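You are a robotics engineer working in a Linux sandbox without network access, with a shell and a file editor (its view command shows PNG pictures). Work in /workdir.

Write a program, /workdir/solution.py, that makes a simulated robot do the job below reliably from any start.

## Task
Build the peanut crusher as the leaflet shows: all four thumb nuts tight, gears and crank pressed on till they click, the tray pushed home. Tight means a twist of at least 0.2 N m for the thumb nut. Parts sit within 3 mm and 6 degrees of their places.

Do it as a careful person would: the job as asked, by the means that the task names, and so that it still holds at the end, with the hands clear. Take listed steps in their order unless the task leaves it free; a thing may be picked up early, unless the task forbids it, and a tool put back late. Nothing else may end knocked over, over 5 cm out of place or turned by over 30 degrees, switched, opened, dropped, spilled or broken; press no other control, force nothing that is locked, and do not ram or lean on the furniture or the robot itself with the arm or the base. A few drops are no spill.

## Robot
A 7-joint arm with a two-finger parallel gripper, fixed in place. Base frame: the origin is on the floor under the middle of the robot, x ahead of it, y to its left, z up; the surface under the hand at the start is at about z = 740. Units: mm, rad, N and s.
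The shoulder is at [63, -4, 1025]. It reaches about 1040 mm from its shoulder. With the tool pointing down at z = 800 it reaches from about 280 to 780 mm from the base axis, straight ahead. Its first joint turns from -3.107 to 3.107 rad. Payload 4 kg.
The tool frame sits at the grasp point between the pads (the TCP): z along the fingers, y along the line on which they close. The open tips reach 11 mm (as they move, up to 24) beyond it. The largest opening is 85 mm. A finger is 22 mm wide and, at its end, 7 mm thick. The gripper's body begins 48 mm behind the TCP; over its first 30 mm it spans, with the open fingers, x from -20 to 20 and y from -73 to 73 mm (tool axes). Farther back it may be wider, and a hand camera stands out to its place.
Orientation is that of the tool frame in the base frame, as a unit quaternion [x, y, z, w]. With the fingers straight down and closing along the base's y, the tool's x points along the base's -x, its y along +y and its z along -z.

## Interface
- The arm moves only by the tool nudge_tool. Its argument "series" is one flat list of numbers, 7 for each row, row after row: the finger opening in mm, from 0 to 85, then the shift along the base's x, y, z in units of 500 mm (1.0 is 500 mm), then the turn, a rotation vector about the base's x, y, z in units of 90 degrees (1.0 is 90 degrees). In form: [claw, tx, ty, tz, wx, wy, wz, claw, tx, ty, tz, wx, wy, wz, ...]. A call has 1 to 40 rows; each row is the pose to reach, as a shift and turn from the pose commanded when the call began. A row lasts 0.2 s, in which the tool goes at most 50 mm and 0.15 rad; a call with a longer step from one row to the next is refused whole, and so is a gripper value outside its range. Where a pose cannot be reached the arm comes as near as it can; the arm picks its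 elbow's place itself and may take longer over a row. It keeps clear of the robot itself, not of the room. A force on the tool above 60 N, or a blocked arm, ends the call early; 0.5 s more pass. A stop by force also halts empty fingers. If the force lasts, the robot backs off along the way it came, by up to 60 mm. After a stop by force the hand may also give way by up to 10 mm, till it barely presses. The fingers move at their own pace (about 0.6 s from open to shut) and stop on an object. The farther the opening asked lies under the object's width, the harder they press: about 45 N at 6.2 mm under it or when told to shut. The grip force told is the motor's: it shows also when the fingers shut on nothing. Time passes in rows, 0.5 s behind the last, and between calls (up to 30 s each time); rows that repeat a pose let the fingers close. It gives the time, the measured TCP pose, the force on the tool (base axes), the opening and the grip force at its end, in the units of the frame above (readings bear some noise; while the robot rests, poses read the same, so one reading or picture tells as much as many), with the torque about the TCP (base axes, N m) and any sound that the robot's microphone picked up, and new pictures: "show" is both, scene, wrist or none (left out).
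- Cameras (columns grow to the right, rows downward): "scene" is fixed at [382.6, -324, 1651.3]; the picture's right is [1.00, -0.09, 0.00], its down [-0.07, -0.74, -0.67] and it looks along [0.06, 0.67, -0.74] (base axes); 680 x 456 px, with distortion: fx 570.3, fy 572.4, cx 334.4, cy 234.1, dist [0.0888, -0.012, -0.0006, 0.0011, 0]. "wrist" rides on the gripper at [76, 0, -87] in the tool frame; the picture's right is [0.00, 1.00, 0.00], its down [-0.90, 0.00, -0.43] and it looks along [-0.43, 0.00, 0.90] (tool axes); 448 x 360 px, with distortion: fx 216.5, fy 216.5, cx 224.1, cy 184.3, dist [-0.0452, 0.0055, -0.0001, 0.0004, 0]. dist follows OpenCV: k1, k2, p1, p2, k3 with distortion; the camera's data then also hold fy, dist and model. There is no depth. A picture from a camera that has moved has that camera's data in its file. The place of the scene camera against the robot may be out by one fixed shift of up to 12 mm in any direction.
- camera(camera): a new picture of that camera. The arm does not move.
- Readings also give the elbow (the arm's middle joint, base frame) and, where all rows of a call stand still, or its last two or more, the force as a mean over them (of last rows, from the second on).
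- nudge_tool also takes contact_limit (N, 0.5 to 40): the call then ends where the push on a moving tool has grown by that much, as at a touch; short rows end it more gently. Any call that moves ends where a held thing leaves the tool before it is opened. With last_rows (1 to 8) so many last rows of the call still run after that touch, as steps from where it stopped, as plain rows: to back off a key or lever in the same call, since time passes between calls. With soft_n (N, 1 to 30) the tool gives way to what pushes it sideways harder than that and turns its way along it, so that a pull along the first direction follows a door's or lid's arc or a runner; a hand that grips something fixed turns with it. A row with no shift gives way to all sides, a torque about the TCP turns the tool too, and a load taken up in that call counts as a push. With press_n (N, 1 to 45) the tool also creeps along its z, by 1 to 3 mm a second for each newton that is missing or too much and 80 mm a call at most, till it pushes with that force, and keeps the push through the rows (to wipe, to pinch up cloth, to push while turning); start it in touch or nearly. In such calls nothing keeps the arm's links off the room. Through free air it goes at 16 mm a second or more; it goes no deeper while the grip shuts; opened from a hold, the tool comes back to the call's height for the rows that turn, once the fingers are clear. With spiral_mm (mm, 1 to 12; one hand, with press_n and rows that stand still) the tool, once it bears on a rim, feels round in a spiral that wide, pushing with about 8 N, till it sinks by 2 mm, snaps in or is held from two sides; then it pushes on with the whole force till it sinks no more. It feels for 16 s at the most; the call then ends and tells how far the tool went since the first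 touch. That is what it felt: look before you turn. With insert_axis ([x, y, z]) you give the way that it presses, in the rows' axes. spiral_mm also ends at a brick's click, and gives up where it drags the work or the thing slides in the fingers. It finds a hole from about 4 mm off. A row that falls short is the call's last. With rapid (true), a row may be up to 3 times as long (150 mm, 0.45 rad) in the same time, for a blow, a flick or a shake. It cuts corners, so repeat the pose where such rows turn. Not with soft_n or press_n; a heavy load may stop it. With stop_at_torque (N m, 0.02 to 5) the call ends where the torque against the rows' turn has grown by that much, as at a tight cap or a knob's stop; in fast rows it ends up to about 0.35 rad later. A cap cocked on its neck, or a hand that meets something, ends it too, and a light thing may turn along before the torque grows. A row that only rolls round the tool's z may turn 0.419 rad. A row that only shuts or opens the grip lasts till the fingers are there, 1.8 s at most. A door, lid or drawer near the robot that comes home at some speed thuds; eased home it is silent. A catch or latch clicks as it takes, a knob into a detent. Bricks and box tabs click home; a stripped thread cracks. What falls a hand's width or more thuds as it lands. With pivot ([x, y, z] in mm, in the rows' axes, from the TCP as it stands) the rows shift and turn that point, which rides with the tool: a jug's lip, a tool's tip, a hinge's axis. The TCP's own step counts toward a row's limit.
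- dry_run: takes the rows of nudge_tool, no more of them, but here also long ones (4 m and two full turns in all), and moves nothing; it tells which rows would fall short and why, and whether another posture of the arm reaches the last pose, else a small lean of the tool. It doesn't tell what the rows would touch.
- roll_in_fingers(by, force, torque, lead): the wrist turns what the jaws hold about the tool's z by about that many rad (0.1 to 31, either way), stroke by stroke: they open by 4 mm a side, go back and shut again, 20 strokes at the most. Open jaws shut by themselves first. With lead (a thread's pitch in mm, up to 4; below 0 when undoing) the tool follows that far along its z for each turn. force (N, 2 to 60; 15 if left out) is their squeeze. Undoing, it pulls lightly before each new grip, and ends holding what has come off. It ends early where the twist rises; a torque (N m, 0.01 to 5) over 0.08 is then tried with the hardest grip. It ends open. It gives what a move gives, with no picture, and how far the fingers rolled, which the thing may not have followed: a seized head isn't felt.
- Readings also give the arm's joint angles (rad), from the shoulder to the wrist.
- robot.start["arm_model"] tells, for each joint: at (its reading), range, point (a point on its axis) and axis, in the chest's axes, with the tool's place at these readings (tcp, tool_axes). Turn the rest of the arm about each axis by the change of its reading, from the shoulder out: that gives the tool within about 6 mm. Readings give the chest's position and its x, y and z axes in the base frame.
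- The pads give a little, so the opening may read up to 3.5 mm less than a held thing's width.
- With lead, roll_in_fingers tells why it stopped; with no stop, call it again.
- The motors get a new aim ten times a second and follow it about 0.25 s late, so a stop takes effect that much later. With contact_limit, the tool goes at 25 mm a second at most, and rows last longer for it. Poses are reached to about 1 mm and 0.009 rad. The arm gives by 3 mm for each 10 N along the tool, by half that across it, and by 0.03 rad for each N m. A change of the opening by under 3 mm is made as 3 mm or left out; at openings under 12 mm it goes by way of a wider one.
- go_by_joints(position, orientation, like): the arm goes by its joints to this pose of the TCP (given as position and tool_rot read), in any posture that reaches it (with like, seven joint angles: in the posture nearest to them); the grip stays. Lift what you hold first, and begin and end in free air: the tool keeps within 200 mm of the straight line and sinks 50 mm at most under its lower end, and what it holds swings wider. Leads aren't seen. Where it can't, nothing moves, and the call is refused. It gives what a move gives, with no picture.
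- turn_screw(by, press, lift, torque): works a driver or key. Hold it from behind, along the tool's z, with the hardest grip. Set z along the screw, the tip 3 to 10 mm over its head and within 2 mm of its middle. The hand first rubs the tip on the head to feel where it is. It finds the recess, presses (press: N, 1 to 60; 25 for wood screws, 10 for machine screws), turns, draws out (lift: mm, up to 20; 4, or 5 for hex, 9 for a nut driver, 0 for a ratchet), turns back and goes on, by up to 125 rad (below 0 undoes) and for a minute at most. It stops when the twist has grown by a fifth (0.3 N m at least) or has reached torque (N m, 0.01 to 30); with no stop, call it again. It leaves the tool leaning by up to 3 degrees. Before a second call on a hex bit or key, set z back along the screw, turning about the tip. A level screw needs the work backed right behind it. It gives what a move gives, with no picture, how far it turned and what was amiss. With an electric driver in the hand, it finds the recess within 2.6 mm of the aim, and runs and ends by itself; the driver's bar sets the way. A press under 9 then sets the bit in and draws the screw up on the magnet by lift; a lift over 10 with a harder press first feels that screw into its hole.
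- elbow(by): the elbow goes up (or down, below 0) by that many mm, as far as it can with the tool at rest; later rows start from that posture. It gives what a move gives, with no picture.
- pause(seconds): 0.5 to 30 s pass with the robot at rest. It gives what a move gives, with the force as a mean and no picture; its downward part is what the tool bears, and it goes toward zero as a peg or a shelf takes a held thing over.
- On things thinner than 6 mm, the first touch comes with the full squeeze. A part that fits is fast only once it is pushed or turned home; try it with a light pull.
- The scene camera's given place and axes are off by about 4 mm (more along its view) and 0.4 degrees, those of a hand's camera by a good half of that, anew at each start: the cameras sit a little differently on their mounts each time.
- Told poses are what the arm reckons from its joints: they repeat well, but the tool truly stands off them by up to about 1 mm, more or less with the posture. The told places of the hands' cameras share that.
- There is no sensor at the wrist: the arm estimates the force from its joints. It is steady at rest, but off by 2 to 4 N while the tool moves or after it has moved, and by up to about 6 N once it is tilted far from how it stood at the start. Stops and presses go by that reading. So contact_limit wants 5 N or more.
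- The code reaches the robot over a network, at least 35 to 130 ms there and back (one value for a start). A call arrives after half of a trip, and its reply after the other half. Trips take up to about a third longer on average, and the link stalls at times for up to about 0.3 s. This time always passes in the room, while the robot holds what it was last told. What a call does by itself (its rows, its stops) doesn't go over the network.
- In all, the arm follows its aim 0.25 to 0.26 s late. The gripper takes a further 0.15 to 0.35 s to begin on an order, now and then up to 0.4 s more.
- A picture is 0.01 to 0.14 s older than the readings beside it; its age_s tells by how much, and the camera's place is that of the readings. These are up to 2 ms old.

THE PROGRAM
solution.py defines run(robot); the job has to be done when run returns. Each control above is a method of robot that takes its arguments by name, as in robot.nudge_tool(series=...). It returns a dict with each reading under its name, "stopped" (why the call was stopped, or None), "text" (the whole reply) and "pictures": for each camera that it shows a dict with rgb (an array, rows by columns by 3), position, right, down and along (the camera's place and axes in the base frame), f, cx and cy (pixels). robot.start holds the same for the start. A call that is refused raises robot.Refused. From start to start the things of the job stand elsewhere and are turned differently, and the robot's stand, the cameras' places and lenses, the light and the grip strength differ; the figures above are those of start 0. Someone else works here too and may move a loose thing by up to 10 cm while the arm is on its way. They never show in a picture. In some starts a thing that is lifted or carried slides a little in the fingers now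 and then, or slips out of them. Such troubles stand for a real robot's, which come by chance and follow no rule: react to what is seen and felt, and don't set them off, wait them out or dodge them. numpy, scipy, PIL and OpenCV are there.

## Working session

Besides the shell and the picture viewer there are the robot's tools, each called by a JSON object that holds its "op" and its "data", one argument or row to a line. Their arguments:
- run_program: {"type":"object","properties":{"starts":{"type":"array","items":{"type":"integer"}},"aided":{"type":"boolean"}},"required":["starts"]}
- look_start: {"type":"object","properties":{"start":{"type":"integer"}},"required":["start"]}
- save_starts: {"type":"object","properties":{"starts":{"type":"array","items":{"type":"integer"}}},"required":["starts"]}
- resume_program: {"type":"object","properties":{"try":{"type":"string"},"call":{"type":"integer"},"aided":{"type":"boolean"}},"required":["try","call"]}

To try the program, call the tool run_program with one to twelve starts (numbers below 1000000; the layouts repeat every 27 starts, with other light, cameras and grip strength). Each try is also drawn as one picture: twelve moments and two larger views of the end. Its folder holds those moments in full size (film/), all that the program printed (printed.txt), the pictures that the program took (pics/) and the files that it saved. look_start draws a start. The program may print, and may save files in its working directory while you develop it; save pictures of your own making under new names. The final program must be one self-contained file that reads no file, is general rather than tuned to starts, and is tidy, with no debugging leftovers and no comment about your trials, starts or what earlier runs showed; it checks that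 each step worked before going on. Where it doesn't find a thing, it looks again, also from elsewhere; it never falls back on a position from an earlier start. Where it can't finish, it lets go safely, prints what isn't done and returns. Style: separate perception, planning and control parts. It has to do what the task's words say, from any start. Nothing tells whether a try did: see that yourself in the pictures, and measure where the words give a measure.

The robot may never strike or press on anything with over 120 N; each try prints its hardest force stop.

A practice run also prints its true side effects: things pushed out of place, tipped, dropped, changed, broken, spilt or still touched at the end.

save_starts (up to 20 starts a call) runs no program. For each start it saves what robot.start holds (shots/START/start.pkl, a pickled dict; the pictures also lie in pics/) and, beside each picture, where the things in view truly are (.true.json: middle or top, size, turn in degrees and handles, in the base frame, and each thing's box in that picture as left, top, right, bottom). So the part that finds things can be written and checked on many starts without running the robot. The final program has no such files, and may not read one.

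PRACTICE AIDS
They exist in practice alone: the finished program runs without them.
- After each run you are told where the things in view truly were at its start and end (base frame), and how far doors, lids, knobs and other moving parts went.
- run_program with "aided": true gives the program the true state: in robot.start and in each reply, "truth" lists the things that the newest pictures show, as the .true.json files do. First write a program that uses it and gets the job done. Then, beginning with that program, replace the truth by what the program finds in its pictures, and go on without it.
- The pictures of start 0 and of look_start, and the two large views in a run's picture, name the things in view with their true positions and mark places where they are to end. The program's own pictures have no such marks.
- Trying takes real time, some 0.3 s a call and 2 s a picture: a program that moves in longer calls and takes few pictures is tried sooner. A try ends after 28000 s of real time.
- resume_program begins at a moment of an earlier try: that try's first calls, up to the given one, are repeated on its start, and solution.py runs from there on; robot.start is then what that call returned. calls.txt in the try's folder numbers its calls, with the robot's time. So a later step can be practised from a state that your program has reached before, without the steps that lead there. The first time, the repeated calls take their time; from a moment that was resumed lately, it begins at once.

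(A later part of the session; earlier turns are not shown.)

{"op": "run_program", "data": {
  "starts": [109,110,111,112,113,114],
  "aided": true
}}

```text
start 109: the program ran to its end; ended at 35 s after 28 calls; force stops 0; side effects: none; picture: runs/008_start109/film.png
truly, at the start (base frame, mm): crusher frame middle [610.0, 362.0, 805.0], turned -145.0 degrees; bearing block middle [144.0, 535.0, 752.0], turned 11.0 degrees; bearing block middle [260.0, 546.0, 752.0], turned -57.0 degrees; bearing block middle [449.0, 292.0, 752.0], turned -164.0 degrees; long silver roller middle [398.0, 426.0, 765.0], turned -134.0 degrees; short black roller middle [442.0, 484.0, 765.0], turned -134.0 degrees; clamp bar middle [273.0, 471.0, 751.0], turned -60.0 degrees; clamp bar middle [396.0, 606.0, 751.0], turned 112.0 degrees; hopper middle [966.0, 287.0, 780.0], turned -3.0 degrees; catch tray middle [708.0, 202.0, 760.0], turned 124.0 degrees; thumb nut middle [305.0, 316.0, 747.0], turned 157.0 degrees; thumb nut middle [535.0, 606.0, 747.0], turned -128.0 degrees; small white gear middle [584.0, 147.0, 746.0], turned 86.0 degrees; large blue gear middle [665.0, 2.0, 746.0], turned -120.0 degrees; crank middle [494.0, 214.0, 750.0], turned -143.0 degrees
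truly, at the end (base frame, mm): crusher frame middle [610.0, 362.0, 805.0], turned -145.0 degrees; bearing block middle [331.0, 377.0, 752.0], turned -155.0 degrees; bearing block middle [144.0, 535.0, 752.0], turned 11.0 degrees; bearing block middle [260.0, 546.0, 752.0], turned -57.0 degrees; bearing block middle [449.0, 292.0, 752.0], turned -164.0 degrees; long silver roller middle [398.0, 426.0, 765.0], turned -134.0 degrees; short black roller middle [442.0, 484.0, 765.0], turned -134.0 degrees; clamp bar middle [273.0, 471.0, 751.0], turned -60.0 degrees; clamp bar middle [396.0, 606.0, 751.0], turned 112.0 degrees; hopper middle [966.0, 287.0, 780.0], turned -3.0 degrees; catch tray middle [708.0, 202.0, 760.0], turned 124.0 degrees; thumb nut middle [305.0, 316.0, 747.0], turned 157.0 degrees; thumb nut middle [206.0, 638.0, 747.0], turned -172.0 degrees; thumb nut middle [535.0, 606.0, 747.0], turned -128.0 degrees; small white gear middle [584.0, 147.0, 746.0], turned 86.0 degrees; large blue gear middle [665.0, 2.0, 746.0], turned -120.0 degrees

start 110: the program ran to its end; ended at 34 s after 28 calls; force stops 0; side effects: none; picture: runs/008_start110/film.png
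truly, at the start (base frame, mm): crusher frame middle [699.0, 167.0, 805.0], turned 148.0 degrees; bearing block middle [398.0, 430.0, 752.0], turned 163.0 degrees; bearing block middle [598.0, -34.0, 752.0], turned -148.0 degrees; bearing block middle [515.0, 363.0, 752.0], turned 112.0 degrees; bearing block middle [407.0, 149.0, 752.0], turned 12.0 degrees; long silver roller middle [386.0, 247.0, 765.0], turned -137.0 degrees; short black roller middle [433.0, 302.0, 765.0], turned -137.0 degrees; clamp bar middle [597.0, 303.0, 751.0], turned -66.0 degrees; clamp bar middle [416.0, 621.0, 751.0], turned -11.0 degrees; hopper middle [880.0, -126.0, 780.0], turned -44.0 degrees; catch tray middle [845.0, 56.0, 760.0], turned -53.0 degrees; thumb nut middle [512.0, 97.0, 747.0], turned -177.0 degrees; thumb nut middle [216.0, 365.0, 747.0], turned -166.0 degrees; thumb nut middle [356.0, 502.0, 747.0], turned 81.0 degrees; small white gear middle [486.0, 188.0, 746.0], turned 61.0 degrees; large blue gear middle [582.0, 55.0, 746.0], turned 74.0 degrees
truly, at the end (base frame, mm): crusher frame middle [699.0, 167.0, 805.0], turned 148.0 degrees; bearing block middle [398.0, 430.0, 752.0], turned 163.0 degrees; bearing block middle [598.0, -34.0, 752.0], turned -148.0 degrees; bearing block middle [515.0, 363.0, 752.0], turned 112.0 degrees; bearing block middle [407.0, 149.0, 752.0], turned 12.0 degrees; long silver roller middle [386.0, 247.0, 765.0], turned -137.0 degrees; short black roller middle [433.0, 302.0, 765.0], turned -137.0 degrees; clamp bar middle [597.0, 303.0, 751.0], turned -66.0 degrees; clamp bar middle [416.0, 621.0, 751.0], turned -11.0 degrees; hopper middle [880.0, -126.0, 780.0], turned -44.0 degrees; catch tray middle [845.0, 56.0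, 760.0], turned -53.0 degrees; thumb nut middle [333.0, 436.0, 747.0], turned 62.0 degrees; thumb nut middle [512.0, 97.0, 747.0], turned -177.0 degrees; thumb nut middle [216.0, 365.0, 747.0], turned -166.0 degrees; thumb nut middle [356.0, 502.0, 747.0], turned 81.0 degrees; small white gear middle [486.0, 188.0, 746.0], turned 61.0 degrees

start 111: the program ran to its end; ended at 41 s after 30 calls; force stops 0; side effects: none; picture: runs/008_start111/film.png
truly, at the start (base frame, mm): crusher frame middle [705.0, -56.0, 805.0], turned -107.0 degrees; bearing block middle [508.0, 225.0, 752.0], turned 45.0 degrees; bearing block middle [503.0, -140.0, 752.0], turned 88.0 degrees; bearing block middle [693.0, 85.0, 752.0], turned 117.0 degrees; bearing block middle [464.0, -44.0, 752.0], turned 17.0 degrees; long silver roller middle [494.0, 93.0, 765.0], turned -178.0 degrees; short black roller middle [565.0, 104.0, 765.0], turned -178.0 degrees; clamp bar middle [750.0, 215.0, 751.0], turned 169.0 degrees; clamp bar middle [603.0, 370.0, 751.0], turned -88.0 degrees; hopper middle [573.0, -384.0, 780.0], turned 119.0 degrees; catch tray middle [676.0, -220.0, 760.0], turned 93.0 degrees; thumb nut middle [607.0, 430.0, 747.0], turned -151.0 degrees; thumb nut middle [456.0, 250.0, 747.0], turned 166.0 degrees; thumb nut middle [632.0, 305.0, 747.0], turned -178.0 degrees; thumb nut middle [523.0, 295.0, 747.0], turned 60.0 degrees; small white gear middle [540.0, -59.0, 746.0], turned -140.0 degrees
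truly, at the end (base frame, mm): crusher frame middle [705.0, -56.0, 805.0], turned -107.0 degrees; bearing block middle [508.0, 225.0, 752.0], turned 45.0 degrees; bearing block middle [503.0, -140.0, 752.0], turned 88.0 degrees; bearing block middle [693.0, 85.0, 752.0], turned 117.0 degrees; bearing block middle [464.0, -44.0, 752.0], turned 17.0 degrees; long silver roller middle [494.0, 93.0, 765.0], turned -178.0 degrees; short black roller middle [565.0, 104.0, 765.0], turned -178.0 degrees; clamp bar middle [750.0, 215.0, 751.0], turned 169.0 degrees; clamp bar middle [603.0, 370.0, 751.0], turned -88.0 degrees; hopper middle [573.0, -384.0, 780.0], turned 119.0 degrees; catch tray middle [676.0, -220.0, 760.0], turned 93.0 degrees; thumb nut middle [607.0, 430.0, 747.0], turned -151.0 degrees; thumb nut middle [456.0, 250.0, 747.0], turned 166.0 degrees; thumb nut middle [632.0, 305.0, 747.0], turned -178.0 degrees; thumb nut middle [523.0, 295.0, 747.0], turned 60.0 degrees; small white gear middle [540.0, -59.0, 746.0], turned -140.0 degrees

start 112: the program ran to its end; ended at 40 s after 30 calls; force stops 0; side effects: none; picture: runs/008_start112/film.png
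truly, at the start (base frame, mm): crusher frame middle [445.0, 39.0, 805.0], turned 38.0 degrees; bearing block middle [287.0, -106.0, 752.0], turned -179.0 degrees; bearing block middle [463.0, 494.0, 752.0], turned 118.0 degrees; bearing block middle [364.0, 376.0, 752.0], turned -88.0 degrees; bearing block middle [398.0, 456.0, 752.0], turned -89.0 degrees; long silver roller middle [407.0, 254.0, 765.0], turned -172.0 degrees; short black roller middle [477.0, 272.0, 765.0], turned -172.0 degrees; clamp bar middle [483.0, 393.0, 751.0], turned -96.0 degrees; clamp bar middle [593.0, 166.0, 751.0], turned 9.0 degrees; hopper middle [566.0, -270.0, 780.0], turned -82.0 degrees; catch tray middle [507.0, -134.0, 760.0], turned -94.0 degrees; thumb nut middle [533.0, 509.0, 747.0], turned -148.0 degrees; thumb nut middle [717.0, 235.0, 747.0], turned 137.0 degrees; thumb nut middle [312.0, 314.0, 747.0], turned 161.0 degrees; thumb nut middle [618.0, 405.0, 747.0], turned -15.0 degrees; small white gear middle [408.0, -245.0, 746.0], turned -60.0 degrees
truly, at the end (base frame, mm): crusher frame middle [445.0, 39.0, 805.0], turned 38.0 degrees; bearing block middle [287.0, -106.0, 752.0], turned -179.0 degrees; bearing block middle [463.0, 494.0, 752.0], turned 118.0 degrees; bearing block middle [364.0, 376.0, 752.0], turned -88.0 degrees; bearing block middle [398.0, 456.0, 752.0], turned -89.0 degrees; long silver roller middle [407.0, 254.0, 765.0], turned -172.0 degrees; short black roller middle [477.0, 272.0, 765.0], turned -172.0 degrees; clamp bar middle [483.0, 393.0, 751.0], turned -96.0 degrees; clamp bar middle [593.0, 166.0, 751.0], turned 9.0 degrees; hopper middle [566.0, -270.0, 780.0], turned -82.0 degrees; catch tray middle [507.0, -134.0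, 760.0], turned -94.0 degrees; thumb nut middle [533.0, 509.0, 747.0], turned -148.0 degrees; thumb nut middle [717.0, 235.0, 747.0], turned 137.0 degrees; thumb nut middle [312.0, 314.0, 747.0], turned 161.0 degrees; thumb nut middle [618.0, 405.0, 747.0], turned -15.0 degrees; small white gear middle [408.0, -245.0, 746.0], turned -60.0 degrees

start 113: the program ran to its end; ended at 36 s after 28 calls; force stops 0; side effects: none; picture: runs/008_start113/film.png
truly, at the start (base frame, mm): crusher frame middle [565.0, 267.0, 805.0], turned 38.0 degrees; bearing block middle [210.0, 243.0, 752.0], turned 76.0 degrees; bearing block middle [237.0, 300.0, 752.0], turned -85.0 degrees; bearing block middle [401.0, 198.0, 752.0], turned -10.0 degrees; bearing block middle [149.0, 390.0, 752.0], turned 29.0 degrees; long silver roller middle [315.0, 329.0, 765.0], turned -145.0 degrees; short black roller middle [369.0, 378.0, 765.0], turned -145.0 degrees; clamp bar middle [269.0, 512.0, 751.0], turned -42.0 degrees; clamp bar middle [424.0, 468.0, 751.0], turned 2.0 degrees; hopper middle [813.0, -3.0, 780.0], turned 175.0 degrees; catch tray middle [717.0, 150.0, 760.0], turned -39.0 degrees; thumb nut middle [135.0, 535.0, 747.0], turned 85.0 degrees; thumb nut middle [241.0, 590.0, 747.0], turned -161.0 degrees; thumb nut middle [489.0, 550.0, 747.0], turned -94.0 degrees; thumb nut middle [577.0, 436.0, 747.0], turned 127.0 degrees; small white gear middle [297.0, 219.0, 746.0], turned -130.0 degrees
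truly, at the end (base frame, mm): crusher frame middle [565.0, 267.0, 805.0], turned 38.0 degrees; bearing block middle [210.0, 243.0, 752.0], turned 76.0 degrees; bearing block middle [237.0, 300.0, 752.0], turned -85.0 degrees; bearing block middle [401.0, 198.0, 752.0], turned -10.0 degrees; bearing block middle [149.0, 390.0, 752.0], turned 29.0 degrees; long silver roller middle [315.0, 329.0, 765.0], turned -145.0 degrees; short black roller middle [369.0, 378.0, 765.0], turned -145.0 degrees; clamp bar middle [269.0, 512.0, 751.0], turned -42.0 degrees; clamp bar middle [424.0, 468.0, 751.0], turned 2.0 degrees; hopper middle [813.0, -3.0, 780.0], turned 175.0 degrees; catch tray middle [717.0, 150.0, 760.0], turned -39.0 degrees; thumb nut middle [135.0, 535.0, 747.0], turned 85.0 degrees; thumb nut middle [241.0, 590.0, 747.0], turned -161.0 degrees; thumb nut middle [489.0, 550.0, 747.0], turned -94.0 degrees; thumb nut middle [577.0, 436.0, 747.0], turned 127.0 degrees; small white gear middle [297.0, 219.0, 746.0], turned -130.0 degrees

start 114: the program ran to its end; ended at 34 s after 28 calls; force stops 0; side effects: none; picture: runs/008_start114/film.png
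truly, at the start (base frame, mm): crusher frame middle [643.0, 85.0, 805.0], turned -143.0 degrees; bearing block middle [306.0, 148.0, 752.0], turned 97.0 degrees; bearing block middle [387.0, 401.0, 752.0], turned 0.0 degrees; bearing block middle [442.0, 118.0, 752.0], turned -80.0 degrees; bearing block middle [209.0, 310.0, 752.0], turned -105.0 degrees; long silver roller middle [364.0, 207.0, 765.0], turned -113.0 degrees; short black roller middle [384.0, 276.0, 765.0], turned -113.0 degrees; clamp bar middle [512.0, 291.0, 751.0], turned -140.0 degrees; clamp bar middle [409.0, 554.0, 751.0], turned -112.0 degrees; hopper middle [900.0, 81.0, 780.0], turned -127.0 degrees; catch tray middle [773.0, 186.0, 760.0], turned -129.0 degrees; thumb nut middle [476.0, 411.0, 747.0], turned -62.0 degrees; thumb nut middle [294.0, 443.0, 747.0], turned -123.0 degrees; thumb nut middle [306.0, 387.0, 747.0], turned -63.0 degrees; thumb nut middle [330.0, 477.0, 747.0], turned 1.0 degrees; small white gear middle [506.0, 189.0, 746.0], turned -166.0 degrees
truly, at the end (base frame, mm): crusher frame middle [643.0, 85.0, 805.0], turned -143.0 degrees; bearing block middle [306.0, 148.0, 752.0], turned 97.0 degrees; bearing block middle [387.0, 401.0, 752.0], turned 0.0 degrees; bearing block middle [442.0, 118.0, 752.0], turned -80.0 degrees; bearing block middle [209.0, 310.0, 752.0], turned -105.0 degrees; long silver roller middle [364.0, 207.0, 765.0], turned -113.0 degrees; short black roller middle [384.0, 276.0, 765.0], turned -113.0 degrees; clamp bar middle [512.0, 291.0, 751.0], turned -140.0 degrees; clamp bar middle [409.0, 554.0, 751.0], turned -112.0 degrees; hopper middle [900.0, 81.0, 780.0], turned -127.0 degrees; catch tray middle [773.0, 186.0,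 760.0], turned -129.0 degrees; thumb nut middle [476.0, 411.0, 747.0], turned -62.0 degrees; thumb nut middle [294.0, 443.0, 747.0], turned -123.0 degrees; thumb nut middle [306.0, 387.0, 747.0], turned -63.0 degrees; thumb nut middle [330.0, 477.0, 747.0], turned 1.0 degrees; small white gear middle [506.0, 189.0, 746.0], turned -166.0 degrees
```

```bash
cd /workdir && ls && ls dev runs && cat dev/base.py
```

```text
dev
dump.py
dump2.py
pics
runs
shots
solution.py
start0
dev:
base.py
crop.py
e1.py
e2.py
e3.py
e4.py
e5.py
fit0.py
geo.py
he0.npy
lay.py
m2.py
m3.py
m4.py
m5.py
m_frame.py
mont.py

runs:
003_start4
004_start0
005_start0
006_start0
007_start0
008_start109
008_start110
008_start111
008_start112
008_start113
008_start114
import numpy as np, pickle, os, sys, time
from scipy.spatial.transform import Rotation as Rot
CAM_P=np.array([76,0,-87.]); 
CAM_R=np.array([[0,1,0],[-0.9027,0,-0.4304],[-0.4304,0,0.9027]])
def unit(v): v=np.asarray(v,float); return v/np.linalg.norm(v)
def wrap(a): return (a+np.pi)%(2*np.pi)-np.pi
def Rz(a): return Rot.from_rotvec([0,0,a]).as_matrix()
def Ry(a): return Rot.from_rotvec([0,a,0]).as_matrix()
def Rx(a): return Rot.from_rotvec([a,0,0]).as_matrix()
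def down(h,tilt=0):
    """tool x (camera side) along heading h; tilt>0 lowers the camera"""
    return Rz(h)@np.diag([1,-1,-1.])@Ry(-tilt)
class Arm:
    def __init__(s,robot):
        s.r=robot; s.take(robot.start); s.sync(); s.w=85; s.n=0
    def take(s,x):
        s.last=x; s.p=np.array(x['position'],float); s.R=Rot.from_quat(x['tool_rot']).as_matrix(); s.q=np.array(x['joint angles']); return x
    def sync(s): s.cp=s.p.copy(); s.cR=s.R.copy()
    def rows(s,poses,**k):
        rows=[[w,*((p-s.cp)/500),*(Rot.from_matrix(R@s.cR.T).as_rotvec()/(np.pi/2))] for p,R,w in poses]
        x=s.take(s.r.nudge_tool(series=[float(v) for r in rows for v in r],**k))
        p,R,w=poses[-1]; s.cp,s.cR=p,R
        e=np.linalg.norm(s.p-p); er=Rot.from_matrix(s.R@R.T).as_rotvec()
        print('go',np.round(p,1),'err',np.round(s.p-p,1),'rot',np.round(er,3),x['stopped'],'F',x['force'],'w',x['gripper_width'],x['grasp_force'],'t',x['time'],'q',s.q)
        if x['stopped'] or e>8 or np.linalg.norm(er)>0.05: print('   TEXT',x['text'].replace('\n',' | ')); s.sync()
        return x
    def go(s,p,R=None,w=None,step=45,astep=0.14,hold=0,**k):
        R=s.cR if R is None else R; p=np.asarray(p,float)
        if w is not None: s.w=w
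        d=p-s.cp; rv=Rot.from_matrix(R@s.cR.T).as_rotvec()
        n=int(max(1,np.ceil(np.linalg.norm(d)/step),np.ceil(np.linalg.norm(rv)/astep)))
        return s.rows([(s.cp+d*min(i+1,n)/n,Rot.from_rotvec(rv*min(i+1,n)/n).as_matrix()@s.cR,s.w) for i in range(n+hold)],**k)
    def heading(s): y=s.cR[:,1]; return np.arctan2(y[0],-y[1])
    def turn_to(s,p,h,tilt=0):
        h0=s.heading(); az0=np.arctan2(s.cp[1],s.cp[0]-60); az1=np.arctan2(p[1],p[0]-60)
        h0=az0+s.q[6]+wrap(h0-az0-s.q[6]); h1=az1+wrap(h-az1)
        n=int(np.ceil(abs(h1-h0)/2.6+1e-9)); p0=s.cp.copy()
        for i in range(1,n+1): x=s.go(p0+(np.asarray(p)-p0)*i/n,down(h0+(h1-h0)*i/n,tilt*(i==n)))
        return x
    def snap(s,name,cam='wrist'):
        x=s.r.camera(camera=cam); pickle.dump((x['pictures'][cam],s.last['position'],s.last['tool_rot'],x.get('truth')),open(f'{name}.pkl','wb')); return x
```

```bash
cd /workdir && cat dev/geo.py dev/crop.py dev/mont.py dev/fit0.py dev/m_frame.py dev/lay.py dev/e5.py
```

```text
import numpy as np, cv2, pickle, json
from scipy.spatial.transform import Rotation as Rot
class Cam:
    def __init__(s,p):
        s.rgb=p.get('rgb'); s.pos=np.array(p['position'],float)
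        R=np.array([p['right'],p['down'],p['along']],float)
        u,_,v=np.linalg.svd(R); s.R=u@v
        s.K=np.array([[p['f'],0,p['cx']],[0,p.get('fy',p['f']),p['cy']],[0,0,1.]])
        s.d=np.array(p.get('dist',[0]*5),float)
    def proj(s,P):
        P=np.asarray(P,float); q=(P.reshape(-1,3)-s.pos)@s.R.T
        uv,_=cv2.projectPoints(q,np.zeros(3),np.zeros(3),s.K,s.d)
        return uv.reshape(P.shape[:-1]+(2,))
    def ray(s,uv):
        uv=np.asarray(uv,float); n=cv2.undistortPoints(uv.reshape(-1,1,2),s.K,s.d).reshape(-1,2)
        r=np.c_[n,np.ones(len(n))]@s.R
        return (r/np.linalg.norm(r,axis=1)[:,None]).reshape(uv.shape[:-1]+(3,))
    def onz(s,uv,z):
        r=s.ray(uv); return s.pos+r*((z-s.pos[2])/r[...,2])[...,None]
def start(s): return pickle.load(open(f'/workdir/shots/{s}/start.pkl','rb'))
def tri(cams,uvs):
    A=np.zeros((3,3));b=np.zeros(3)
    for c,u in zip(cams,uvs):
        r=c.ray(u);M=np.eye(3)-np.outer(r,r);A+=M;b+=M@c.pos
    return np.linalg.solve(A,b)
import sys,pickle; sys.path.insert(0,'/workdir/dev')
from geo import *
from PIL import Image, ImageDraw
def load(f): return Cam(pickle.load(open(f,'rb'))[0])
def virt(c,P,half,size=400,up=None):
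    """virtual pinhole view centred on P, half = half width in mm"""
    P=np.array(P,float); a=P-c.pos; D=np.linalg.norm(a); a/=D
    r=np.cross(c.R[1],a) if up is None else np.cross(-np.array(up,float),a); r/=np.linalg.norm(r); d=np.cross(a,r)
    g=(np.arange(size)-size/2+.5)/size*2*half
    pts=P+g[None,:,None]*r+g[:,None,None]*d
    uv=c.proj(pts).astype(np.float32)
    return cv2.remap(c.rgb,uv[...,0],uv[...,1],cv2.INTER_CUBIC)
def grid(ims,cols,out):
    h,w=ims[0].shape[:2]
    M=np.zeros((h*((len(ims)+cols-1)//cols),w*cols,3),np.uint8)
    for k,i in enumerate(ims): M[h*(k//cols):h*(k//cols)+i.shape[0],w*(k%cols):w*(k%cols)+i.shape[1]]=i
    Image.fromarray(M).save(out)
def Rz(a): return Rot.from_rotvec([0,0,a]).as_matrix()
def ortho(c,O,ex,ey,xr,yr,ppm=5,step=10,gamma=0.75):
    """plane O+x*ex+y*ey, y up"""
    xs=np.arange(xr[0],xr[1],1/ppm)+.5/ppm; ys=np.arange(yr[1],yr[0],-1/ppm)-.5/ppm
    pts=np.array(O,float)+xs[None,:,None]*np.array(ex)+ys[:,None,None]*np.array(ey)
    uv=c.proj(pts).astype(np.float32)
    im=cv2.remap(c.rgb,uv[...,0],uv[...,1],cv2.INTER_CUBIC)
    im=(255*(im/255.)**gamma).astype(np.uint8); ov=im.copy()
    for x in np.arange(np.ceil(xr[0]/step)*step,xr[1],step):
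        u=int((x-xr[0])*ppm); cv2.line(ov,(u,0),(u,len(ys)),(255,0,255),1); cv2.putText(im,'%d'%x,(u+1,10),0,.35,(255,255,0))
    for y in np.arange(np.ceil(yr[0]/step)*step,yr[1],step):
        v=int((yr[1]-y)*ppm); cv2.line(ov,(0,v),(len(xs),v),(255,0,255),1); cv2.putText(im,'%d'%y,(1,v-1),0,.35,(255,255,0))
    return cv2.addWeighted(im,.75,ov,.25,0)
import sys,pickle
from PIL import Image, ImageDraw
def mont(files,out,cols=2,scale=2.0):
    ims=[]
    for f in files:
        im=Image.fromarray(pickle.load(open(f,'rb'))[0]['rgb']) if f.endswith('.pkl') else Image.open(f).convert('RGB')
        im=im.resize((int(im.width*scale),int(im.height*scale)),Image.BICUBIC); ImageDraw.Draw(im).text((3,3),f.split('/')[-1],fill='yellow'); ims.append(im)
    w=max(i.width for i in ims);h=max(i.height for i in ims)
    M=Image.new('RGB',(w*cols,h*((len(ims)+cols-1)//cols)))
    for k,i in enumerate(ims): M.paste(i,(w*(k%cols),h*(k//cols)))
    M.save(out)
if __name__=='__main__': mont(sys.argv[4:],sys.argv[1],int(sys.argv[2]),float(sys.argv[3]))
"""measuring tool: parametric edge model + hand-eye bundle"""
import numpy as np, cv2, pickle
from scipy.spatial.transform import Rotation as Rot
from PIL import Image
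from geo import Cam
import copy
def rv(v): return Rot.from_rotvec(v).as_matrix()
class V(Cam):
    def __init__(s,f):
        d=pickle.load(open(f,'rb')); Cam.__init__(s,d[0]); s.pos0=s.pos.copy(); s.R0=s.R.copy()
        s.tp=np.array(d[1]); s.tR=Rot.from_quat(d[2]).as_matrix(); s.f=s.rgb.astype(np.float32)
    def set(s,he,e=np.zeros(6)):
        s.pos=s.pos0+s.R0.T@he[:3]+e[:3]; s.R=rv(he[3:]/200)@s.R0@rv(e[3:]/200); return s
    def proj(s,P):
        P=np.asarray(P,float);q=(P-s.pos)@s.R.T; x=q[...,0]/q[...,2];y=q[...,1]/q[...,2];r=x*x+y*y;k=s.d
        g=1+k[0]*r+k[1]*r*r
        return np.stack([s.K[0,0]*(x*g+2*k[2]*x*y+k[3]*(r+2*x*x))+s.K[0,2],s.K[1,1]*(y*g+2*k[3]*x*y+k[2]*(r+2*y*y))+s.K[1,2]],-1)
class M:
    def __init__(s,eye): s.P=[];s.T=[];s.S=[];s.eye=eye
    def line(s,a,b,n=4):
        a=np.array(a,float);b=np.array(b,float);t=((np.arange(n)+.5)/n*.8+.1)[:,None]; s.P.append(a+(b-a)*t); s.T.append(np.tile((b-a)/np.linalg.norm(b-a),(n,1)))
    def loop(s,pts,n=4):
        for i in range(len(pts)): s.line(pts[i],pts[(i+1)%len(pts)],n)
    def solid(s,lo,hi): s.S.append((np.minimum(lo,hi),np.maximum(lo,hi)))
    def prism(s,prof,ax,a,b,n=4,m=4):
        f=lambda p,w: np.insert(np.array(p,float),ax,w)
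        s.loop([f(p,a) for p in prof],n); s.loop([f(p,b) for p in prof],n)
        for p in prof: s.line(f(p,a),f(p,b),m)
    def box(s,lo,hi,n=4):
        s.prism([(lo[0],lo[1]),(hi[0],lo[1]),(hi[0],hi[1]),(lo[0],hi[1])],2,lo[2],hi[2],n,2); s.solid(np.array(lo,float),np.array(hi,float))
    def circle(s,c,ax,r,n=16):
        u,v=np.delete(np.eye(3),ax,0); t=np.arange(n)[:,None]*2*np.pi/n
        s.P.append(c+r*(np.cos(t)*u+np.sin(t)*v)); s.T.append(-np.sin(t)*u+np.cos(t)*v)
    def cyl(s,c,ax,r,a,b,n=4,caps=(1,1),nc=16):
        e=np.eye(3)[ax]; c=np.insert(np.array(c,float),ax,0); d=s.eye-c; d[ax]=0; D=np.linalg.norm(d); d/=D; w=np.cross(e,d)
        k=min(r/D,.99)
        for sg in(1,-1):
            o=c+r*(k*d+sg*np.sqrt(1-k*k)*w); s.line(o+e*a,o+e*b,n)
        for cp,z in zip(caps,(a,b)):
            if cp: s.circle(c+e*z,ax,r,nc)
        for q1,q2 in ((.92,.38),(.38,.92),(.7,.7)):
            h=np.insert(np.array([r*q1,r*q2]),ax,0); s.solid(c-h+e*a,c+h+e*b)
    def done(s): s.P=np.vstack(s.P);s.T=np.vstack(s.T); return s
    def vis(s):
        d=s.eye-s.P; ok=np.ones(len(d),bool); d=np.where(abs(d)<1e-9,1e-9,d)
        for lo,hi in s.S:
            t1=(lo+.15-s.P)/d;t2=(hi-.15-s.P)/d; a=np.minimum(t1,t2).max(1);b=np.maximum(t1,t2).min(1); ok&=~((a<b)&(b>0)&(a<1))
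        return ok
def search(v,uv,n,L):
    s=np.arange(-L-1,L+1.01,.25); t=np.stack([-n[:,1],n[:,0]],1); pr=0
    for o in(-1,0,1):
        g=(uv[:,None]+s[None,:,None]*n[:,None]+o*t[:,None]).astype(np.float32)
        pr=pr+cv2.remap(v.f,g[...,0],g[...,1],cv2.INTER_CUBIC)/3
    g=np.linalg.norm(pr[:,4:]-pr[:,:-4],axis=2); s=s[2:-2]
    pk=np.zeros_like(g); pk[:,1:-1]=np.where((g[:,1:-1]>=g[:,:-2])&(g[:,1:-1]>g[:,2:]),g[:,1:-1],0)
    i=(pk*np.exp(-.5*(s/(L*.6))**2)).argmax(1).clip(1,len(s)-2); r=np.arange(len(i)); a,b,c=g[r,i-1],g[r,i],g[r,i+1]
    return s[i]+.25*np.clip(.5*(a-c)/np.minimum(a-2*b+c,-1e-6),-1,1),pk[r,i]
def fingermask(uv):
    u=abs(uv[:,0]-224);v=uv[:,1]
    return (v>335)|((u>70)&(v>212))|(u>218)|(v<5)
def bundle(jobs,par,fixed=(),he=None,Ls=(5,4,3,2.5,2,2,1.5,1.5),freehe=True,sv=.3,thr=6):
    """jobs: (view, modelfn, posename); par: dict; pose params name_x,_y,_z,_yaw,(_rx,_ry)"""
    he=np.zeros(6) if he is None else he.copy(); names=[k for k in par if k not in fixed]; E=np.zeros((len(jobs),6))
    def ev(j,par,he,e,vis=False):
        v,fn,pn=jobs[j]; v.set(he,e); R=rv([0,0,np.radians(par[pn+'_yaw'])])@rv(np.radians([par.get(pn+'_rx',0),par.get(pn+'_ry',0),0])); O=np.array([par[pn+'_x'],par[pn+'_y'],par[pn+'_z']])
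        m=M(R.T@(v.pos-O)); fn(m,par); m.done(); P=m.P@R.T+O; uv=v.proj(P)
        if not vis: return uv
        t=v.proj(P+m.T@R.T*.1)-uv; ln=np.linalg.norm(t,axis=1); t/=ln[:,None]+1e-9
        return uv,np.stack([-t[:,1],t[:,0]],1),m.vis()&~fingermask(uv)&((P-v.pos)@v.R[2]>20)&(ln>.03)
    for L in Ls:
        N=len(names)+6+6*len(jobs); H=np.zeros((N,N)); b=np.zeros(N); out=[]
        for j,(v,fn,pn) in enumerate(jobs):
            uv,n,ok=ev(j,par,he,E[j],True); d=np.zeros(len(uv));g=d.copy(); d[ok],g[ok]=search(v,uv[ok],n[ok],L)
            w=ok*(g>thr)*np.minimum(g/25,1)/(1+(d/(L*.3))**2)**2/.5**2; J=np.zeros((len(uv),N))
            for i,k in enumerate(names):
                if k.split('_')[0]!=pn and k.split('_')[-1] in('x','y','z','yaw','rx','ry'): continue
                p=dict(par);p[k]+=.01; J[:,i]=((ev(j,p,he,E[j])-uv)*n).sum(1)/.01
            for i in range(6):
                dd=np.eye(6)[i]*.01
                if freehe: J[:,len(names)+i]=((ev(j,par,he+dd,E[j])-uv)*n).sum(1)/.01
                J[:,len(names)+6+6*j+i]=((ev(j,par,he,E[j]+dd)-uv)*n).sum(1)/.01
            J[~ok]=0; H+=J.T@(J*w[:,None]); b+=J.T@(w*d); out.append((uv,n,ok,d,g)); v.set(he,E[j])
        pr=np.r_[np.full(len(names),.3),np.full(6,1/9),np.tile([1/sv**2]*3+[1/(sv*.5)**2]*3,len(jobs))]; x0=np.r_[np.zeros(len(names)),he*freehe,E.ravel()]
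        x=np.linalg.solve(H+np.diag(pr),b-pr*x0)
        for i,k in enumerate(names): par[k]+=x[i]
        he+=x[len(names):len(names)+6]; E+=x[len(names)+6:].reshape(-1,6)
    sd=np.sqrt(np.diag(np.linalg.inv(H+np.diag(pr))))
    print(' '.join(f'{k}={par[k]:.2f}({sd[i]:.2f})' for i,k in enumerate(names))); print('he',he.round(2),sd[len(names):len(names)+6].round(2)); print('E rms',E.std(0).round(2),'med |d|',[round(float(np.median(abs(o[3][o[2]&(o[4]>thr)]))),2) for o in out])
    return par,he,out
def draw(jobs,out,fn,cols=3,size=600):
    ims=[]
    for (v,_,_),(uv,n,ok,d,g) in zip(jobs,out):
        lo=uv[ok].min(0)-6;hi=uv[ok].max(0)+6;c=(lo+hi)/2;sc=size/max(hi-lo)
        im=cv2.warpAffine(v.rgb,np.array([[sc,0,size/2-sc*c[0]],[0,sc,size/2-sc*c[1]]]),(size,size),flags=cv2.INTER_CUBIC)
        for p in uv[ok]: cv2.circle(im,tuple(((p-c)*sc*16+size*8).astype(int)),20,(255,0,255),-1,cv2.LINE_AA,4)
        ims.append(im)
    from crop import grid; grid(ims,cols,fn)
from fit0 import *
R='../runs/005_start0/'
def frame(m,p):
    m.box([-p['bx'],-p['by'],0],[p['bx'],p['by'],p['bh']],10)
    W,H,F,a,b=p['wy'],p['H'],p['F'],p['s0'],p['s1']
    prof=[(-W,p['bh']),(W,p['bh']),(W,H),(b,H),(b,F),(a,F),(a,H),(-a,H),(-a,F),(-b,F),(-b,H),(-W,H)]
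    for s in(1,-1):
        x0,x1=s*p['wi'],s*p['wo']; m.prism(prof,0,x0,x1,5,3)
        m.solid(np.array([x0,-W,0]),np.array([x1,W,F]))
        for y0,y1 in((-W,-b),(-a,a),(b,W)): m.solid(np.array([x0,y0,0]),np.array([x1,y1,H]))
        for t in(1,-1): m.cyl((s*p['sx'],t*p['sy']),2,p['sr'],H,p['sh'],4,(0,1),8)
    m.box([-p['yx'],p['y0'],p['bh']],[p['yx'],p['y1'],p['yh']],6)
def block(m,p):
    a,b,c,d,H=p['kx'],p['ky'],p['kxi'],p['kyi'],p['kH']; u,uc,uz,cz=p['ku'],p['kuc'],p['kuz'],p['kcz']
    for s in(1,-1):
        m.loop([(-a,s*uc,H),(-a,s*b,H),(-c,s*b,H),(-c,s*d,H),(c,s*d,H),(c,s*b,H),(a,s*b,H),(a,s*uc,H)],4)
        m.line((-a,s*u,cz),(a,s*u,cz));m.line((-a,s*u,uz),(a,s*u,uz)); m.line((-c,s*d,0),(c,s*d,0))
        m.solid(np.array([-a,s*u,0]),np.array([a,s*d,cz]));m.solid(np.array([-a,s*uc,0]),np.array([a,s*d,H]))
        m.line((s*a,-b,0),(s*a,b,0),6);m.line((s*a,-u,uz),(s*a,u,uz))
        for t in(1,-1):
            m.solid(np.array([t*c,s*d-s,0]),np.array([t*a,s*b,H])); m.line((t*a,s*b,0),(t*a,s*b,H),5); m.line((t*c,s*b,0),(t*c,s*b,H),5); m.line((t*a,s*u,uz),(t*a,s*u,cz))
    m.solid(np.array([-a,-d,0]),np.array([a,d,uz]))
if __name__=='__main__':
    par=dict(f_x=484,f_y=393,f_z=740,f_yaw=-34.7,bx=85,by=75,bh=10,wy=63,H=113,F=90,s0=6,s1=30.5,wi=43.5,wo=57.5,sx=50.5,sy=48,sr=3,sh=131,yx=43,y0=63,y1=68,yh=58)
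    jobs=[(V(R+f'frame{k}.pkl'),frame,'f') for k in (0,1,2,3,4,5,6,7,'top')]
    par,he,out=bundle(jobs,par,fixed=['f_z'],Ls=(7,6,5,4,3,2.5,2,2,1.5,1.5))
    draw(jobs[:6],out,'/tmp/a.png'); np.save('he0.npy',he)
def bar(m,p):
    m.box([-p['rw'],-p['rl'],0],[p['rw'],p['rl'],p['rh']],8)
    for s in(1,-1): m.circle(np.array([0,s*p['rhy'],p['rh']]),2,p['rhr'],12)
    m.cyl((0,0),2,p['rpr'],p['rh'],p['rph'],3,(0,1),10)
def nut(m,p):
    m.cyl((0,0),2,p['nr'],0,p['nh'],4,(1,1),32); m.circle(np.array([0,0,p['nh']]),2,p['nhr'],16)
def roller(long):
    def f(m,p):
        b=p['ob']; m.cyl((0,0),0,p['oR'],-b,b,10,(1,1),24)
        m.cyl((0,0),0,p['or'],-p['oe'],-b,5,(1,0),10); m.cyl((0,0),0,p['or'],b,p['oc0'],6,(0,0))
        m.cyl((0,0),0,p['ocr'],p['oc0'],p['oc1'],1,(1,1),14)
        if long: m.cyl((0,0),0,p['ogr'],p['oc1'],p['og'],4,(0,0)); m.cyl((0,0),0,p['okr'],p['og'],p['ok'],4,(0,1),10)
        else: m.cyl((0,0),0,p['ogr2'],p['oc1'],p['og2'],4,(0,1),10)
    return f
def crank(m,p):
    # x along the bore (outward), y from the hub to the handle
    m.cyl((0,0),0,p['hr'],0,p['hl'],4,(1,1),20); m.circle(np.array([p['hl'],0,0]),0,p['hb'],10); m.circle(np.array([0,0,0.]),0,p['hb'],10)
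    m.box([p['a0'],p['hr'],-p['aw']],[p['a1'],p['al'],p['aw']],8)
    m.cyl((p['gy'],0),0,p['gr'],p['g0'],p['g1'],8,(0,0)); m.circle(np.array([p['g2'],p['gy'],0]),0,p['gr']-3,10)
def rect(m,a,b,z,n=10): m.loop([(-a,-b,z),(a,-b,z),(a,b,z),(-a,b,z)],n)
def hopper(m,p):
    rect(m,p['pa'],p['pb'],p['pH']); rect(m,p['pai'],p['pbi'],p['pH']); 
    for s in(1,-1):
        m.solid(np.array([s*p['pa'],-p['pb'],p['pk']]),np.array([s*p['pai'],p['pb'],p['pH']])); m.solid(np.array([-p['pa'],s*p['pb'],p['pk']]),np.array([p['pa'],s*p['pbi'],p['pH']]))
    rect(m,p['pai'],p['pbi'],p['pk']); rect(m,p['ta'],p['tb'],p['tz'],6)
def tray(m,p):
    a,b,H,t=p['ya'],p['yb'],p['yH'],p['yt']; c=6
    for s in(1,-1):
        for o in(0,t):
            m.line((s*(a-o),-b+c,H),(s*(a-o),b-c,H),10); m.line((-a+c,s*(b-o),H),(a-c,s*(b-o),H),8)
        m.line((s*a,-b+c,0),(s*a,b-c,0),6); m.line((-a+c,s*b,0),(a-c,s*b,0),6)
        m.solid(np.array([s*a,-b,0]),np.array([s*(a-t),b,H])); m.solid(np.array([-a,s*b,0]),np.array([a,s*(b-t),H]))
    m.solid(np.array([-a,-b,0]),np.array([a,b,3]))
    m.box([-p['hw'],-p['he'],p['h0']],[p['hw'],-b,p['h1']],5)
def gear(m,p):
    m.circle(np.array([0,0,p['gh']]),2,p['gb'],20)
import json,numpy as np,os,pickle
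def things(s):
    out=[]
    for k in (s%27,s%27+27):
        for f in ('scene','wrist'):
            p=f'/workdir/shots/{k}/pics/000_{f}.true.json'
            if os.path.exists(p):
                for t in json.load(open(p))['things']:
                    if not any(o['name']==t['name'] and o['centre']==t['centre'] for o in out): out.append(t)
    return out
if __name__=='__main__':
  import collections
  R=collections.defaultdict(list)
  for s in range(27):
    T=things(s); f=[t for t in T if t['name']=='crusher frame'][0]; c=np.array(f['centre'][:2])-[60,0]; az=np.degrees(np.arctan2(c[1],c[0]))
    P=np.array([t['centre'][:2] for t in T])-[60,0]; A=np.degrees(np.arctan2(P[:,1],P[:,0])); r=np.hypot(*P.T)
    print(s,len(T),'frame r %d az %d rel %d'%(np.hypot(*c),az,(f['yaw']-az+180)%360-180),'az %d..%d r %d..%d'%(A.min(),A.max(),r.min(),r.max()),[(t['name'].split()[-1],int(x)) for t,x in zip(T,r) if x>725])
def run(robot):
    import io,contextlib
    with open('log.txt','w') as f, contextlib.redirect_stdout(f):
        a=Arm(robot); fr=[t for t in robot.start['truth'] if t['name']=='crusher frame'][0]; c=np.array(fr['centre']); az=np.arctan2(c[1],c[0]-60)
        pickle.dump(robot.start,open('start.pkl','wb'))
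        for k,d in enumerate((55,33,11,-11,-33,-55)):
            h=az+np.radians(d); e=np.array([np.cos(h),np.sin(h),0]); t=np.array([-e[1],e[0],0]); al=unit(e*.21-[0,0,1]); dn=-t; C=np.array([np.cross(dn,al),dn,al]); u,_,v=np.linalg.svd(C.T@CAM_R); R=u@v
            p=np.array([60,0,1150])+e*450-R@CAM_P
            if k==0: a.turn_to(p,h+np.pi/2)
            a.go(p,R,hold=1); a.snap(f's{k}')
            if k in(0,5): a.snap(f'sc{k}','scene')
        for k,(d,w) in enumerate(((2.3,85),(.8,50),(-.8,25),(-2.3,85))):
            p=np.array([c[0],c[1],920.]); 
            if k==0: a.turn_to(p+[0,0,30],az+d)
            a.w=w; a.turn_to(p,az+d); a.go(a.cp,hold=3); a.snap(f'c{k}')
```

```bash
cd /workdir/dev && export OMP_NUM_THREADS=1 && R=../runs/008_start114; python3 mont.py /tmp/a.png 3 1.3 $R/s0.pkl $R/s1.pkl $R/s2.pkl $R/s3.pkl $R/s4.pkl $R/s5.pkl; python3 mont.py /tmp/b.png 2 1.3 $R/sc0.pkl $R/sc5.pkl $R/c0.pkl $R/c1.pkl; ls ../start0/pics
```

```text
000_scene.json
000_scene.png
000_wrist.json
000_wrist.png
```

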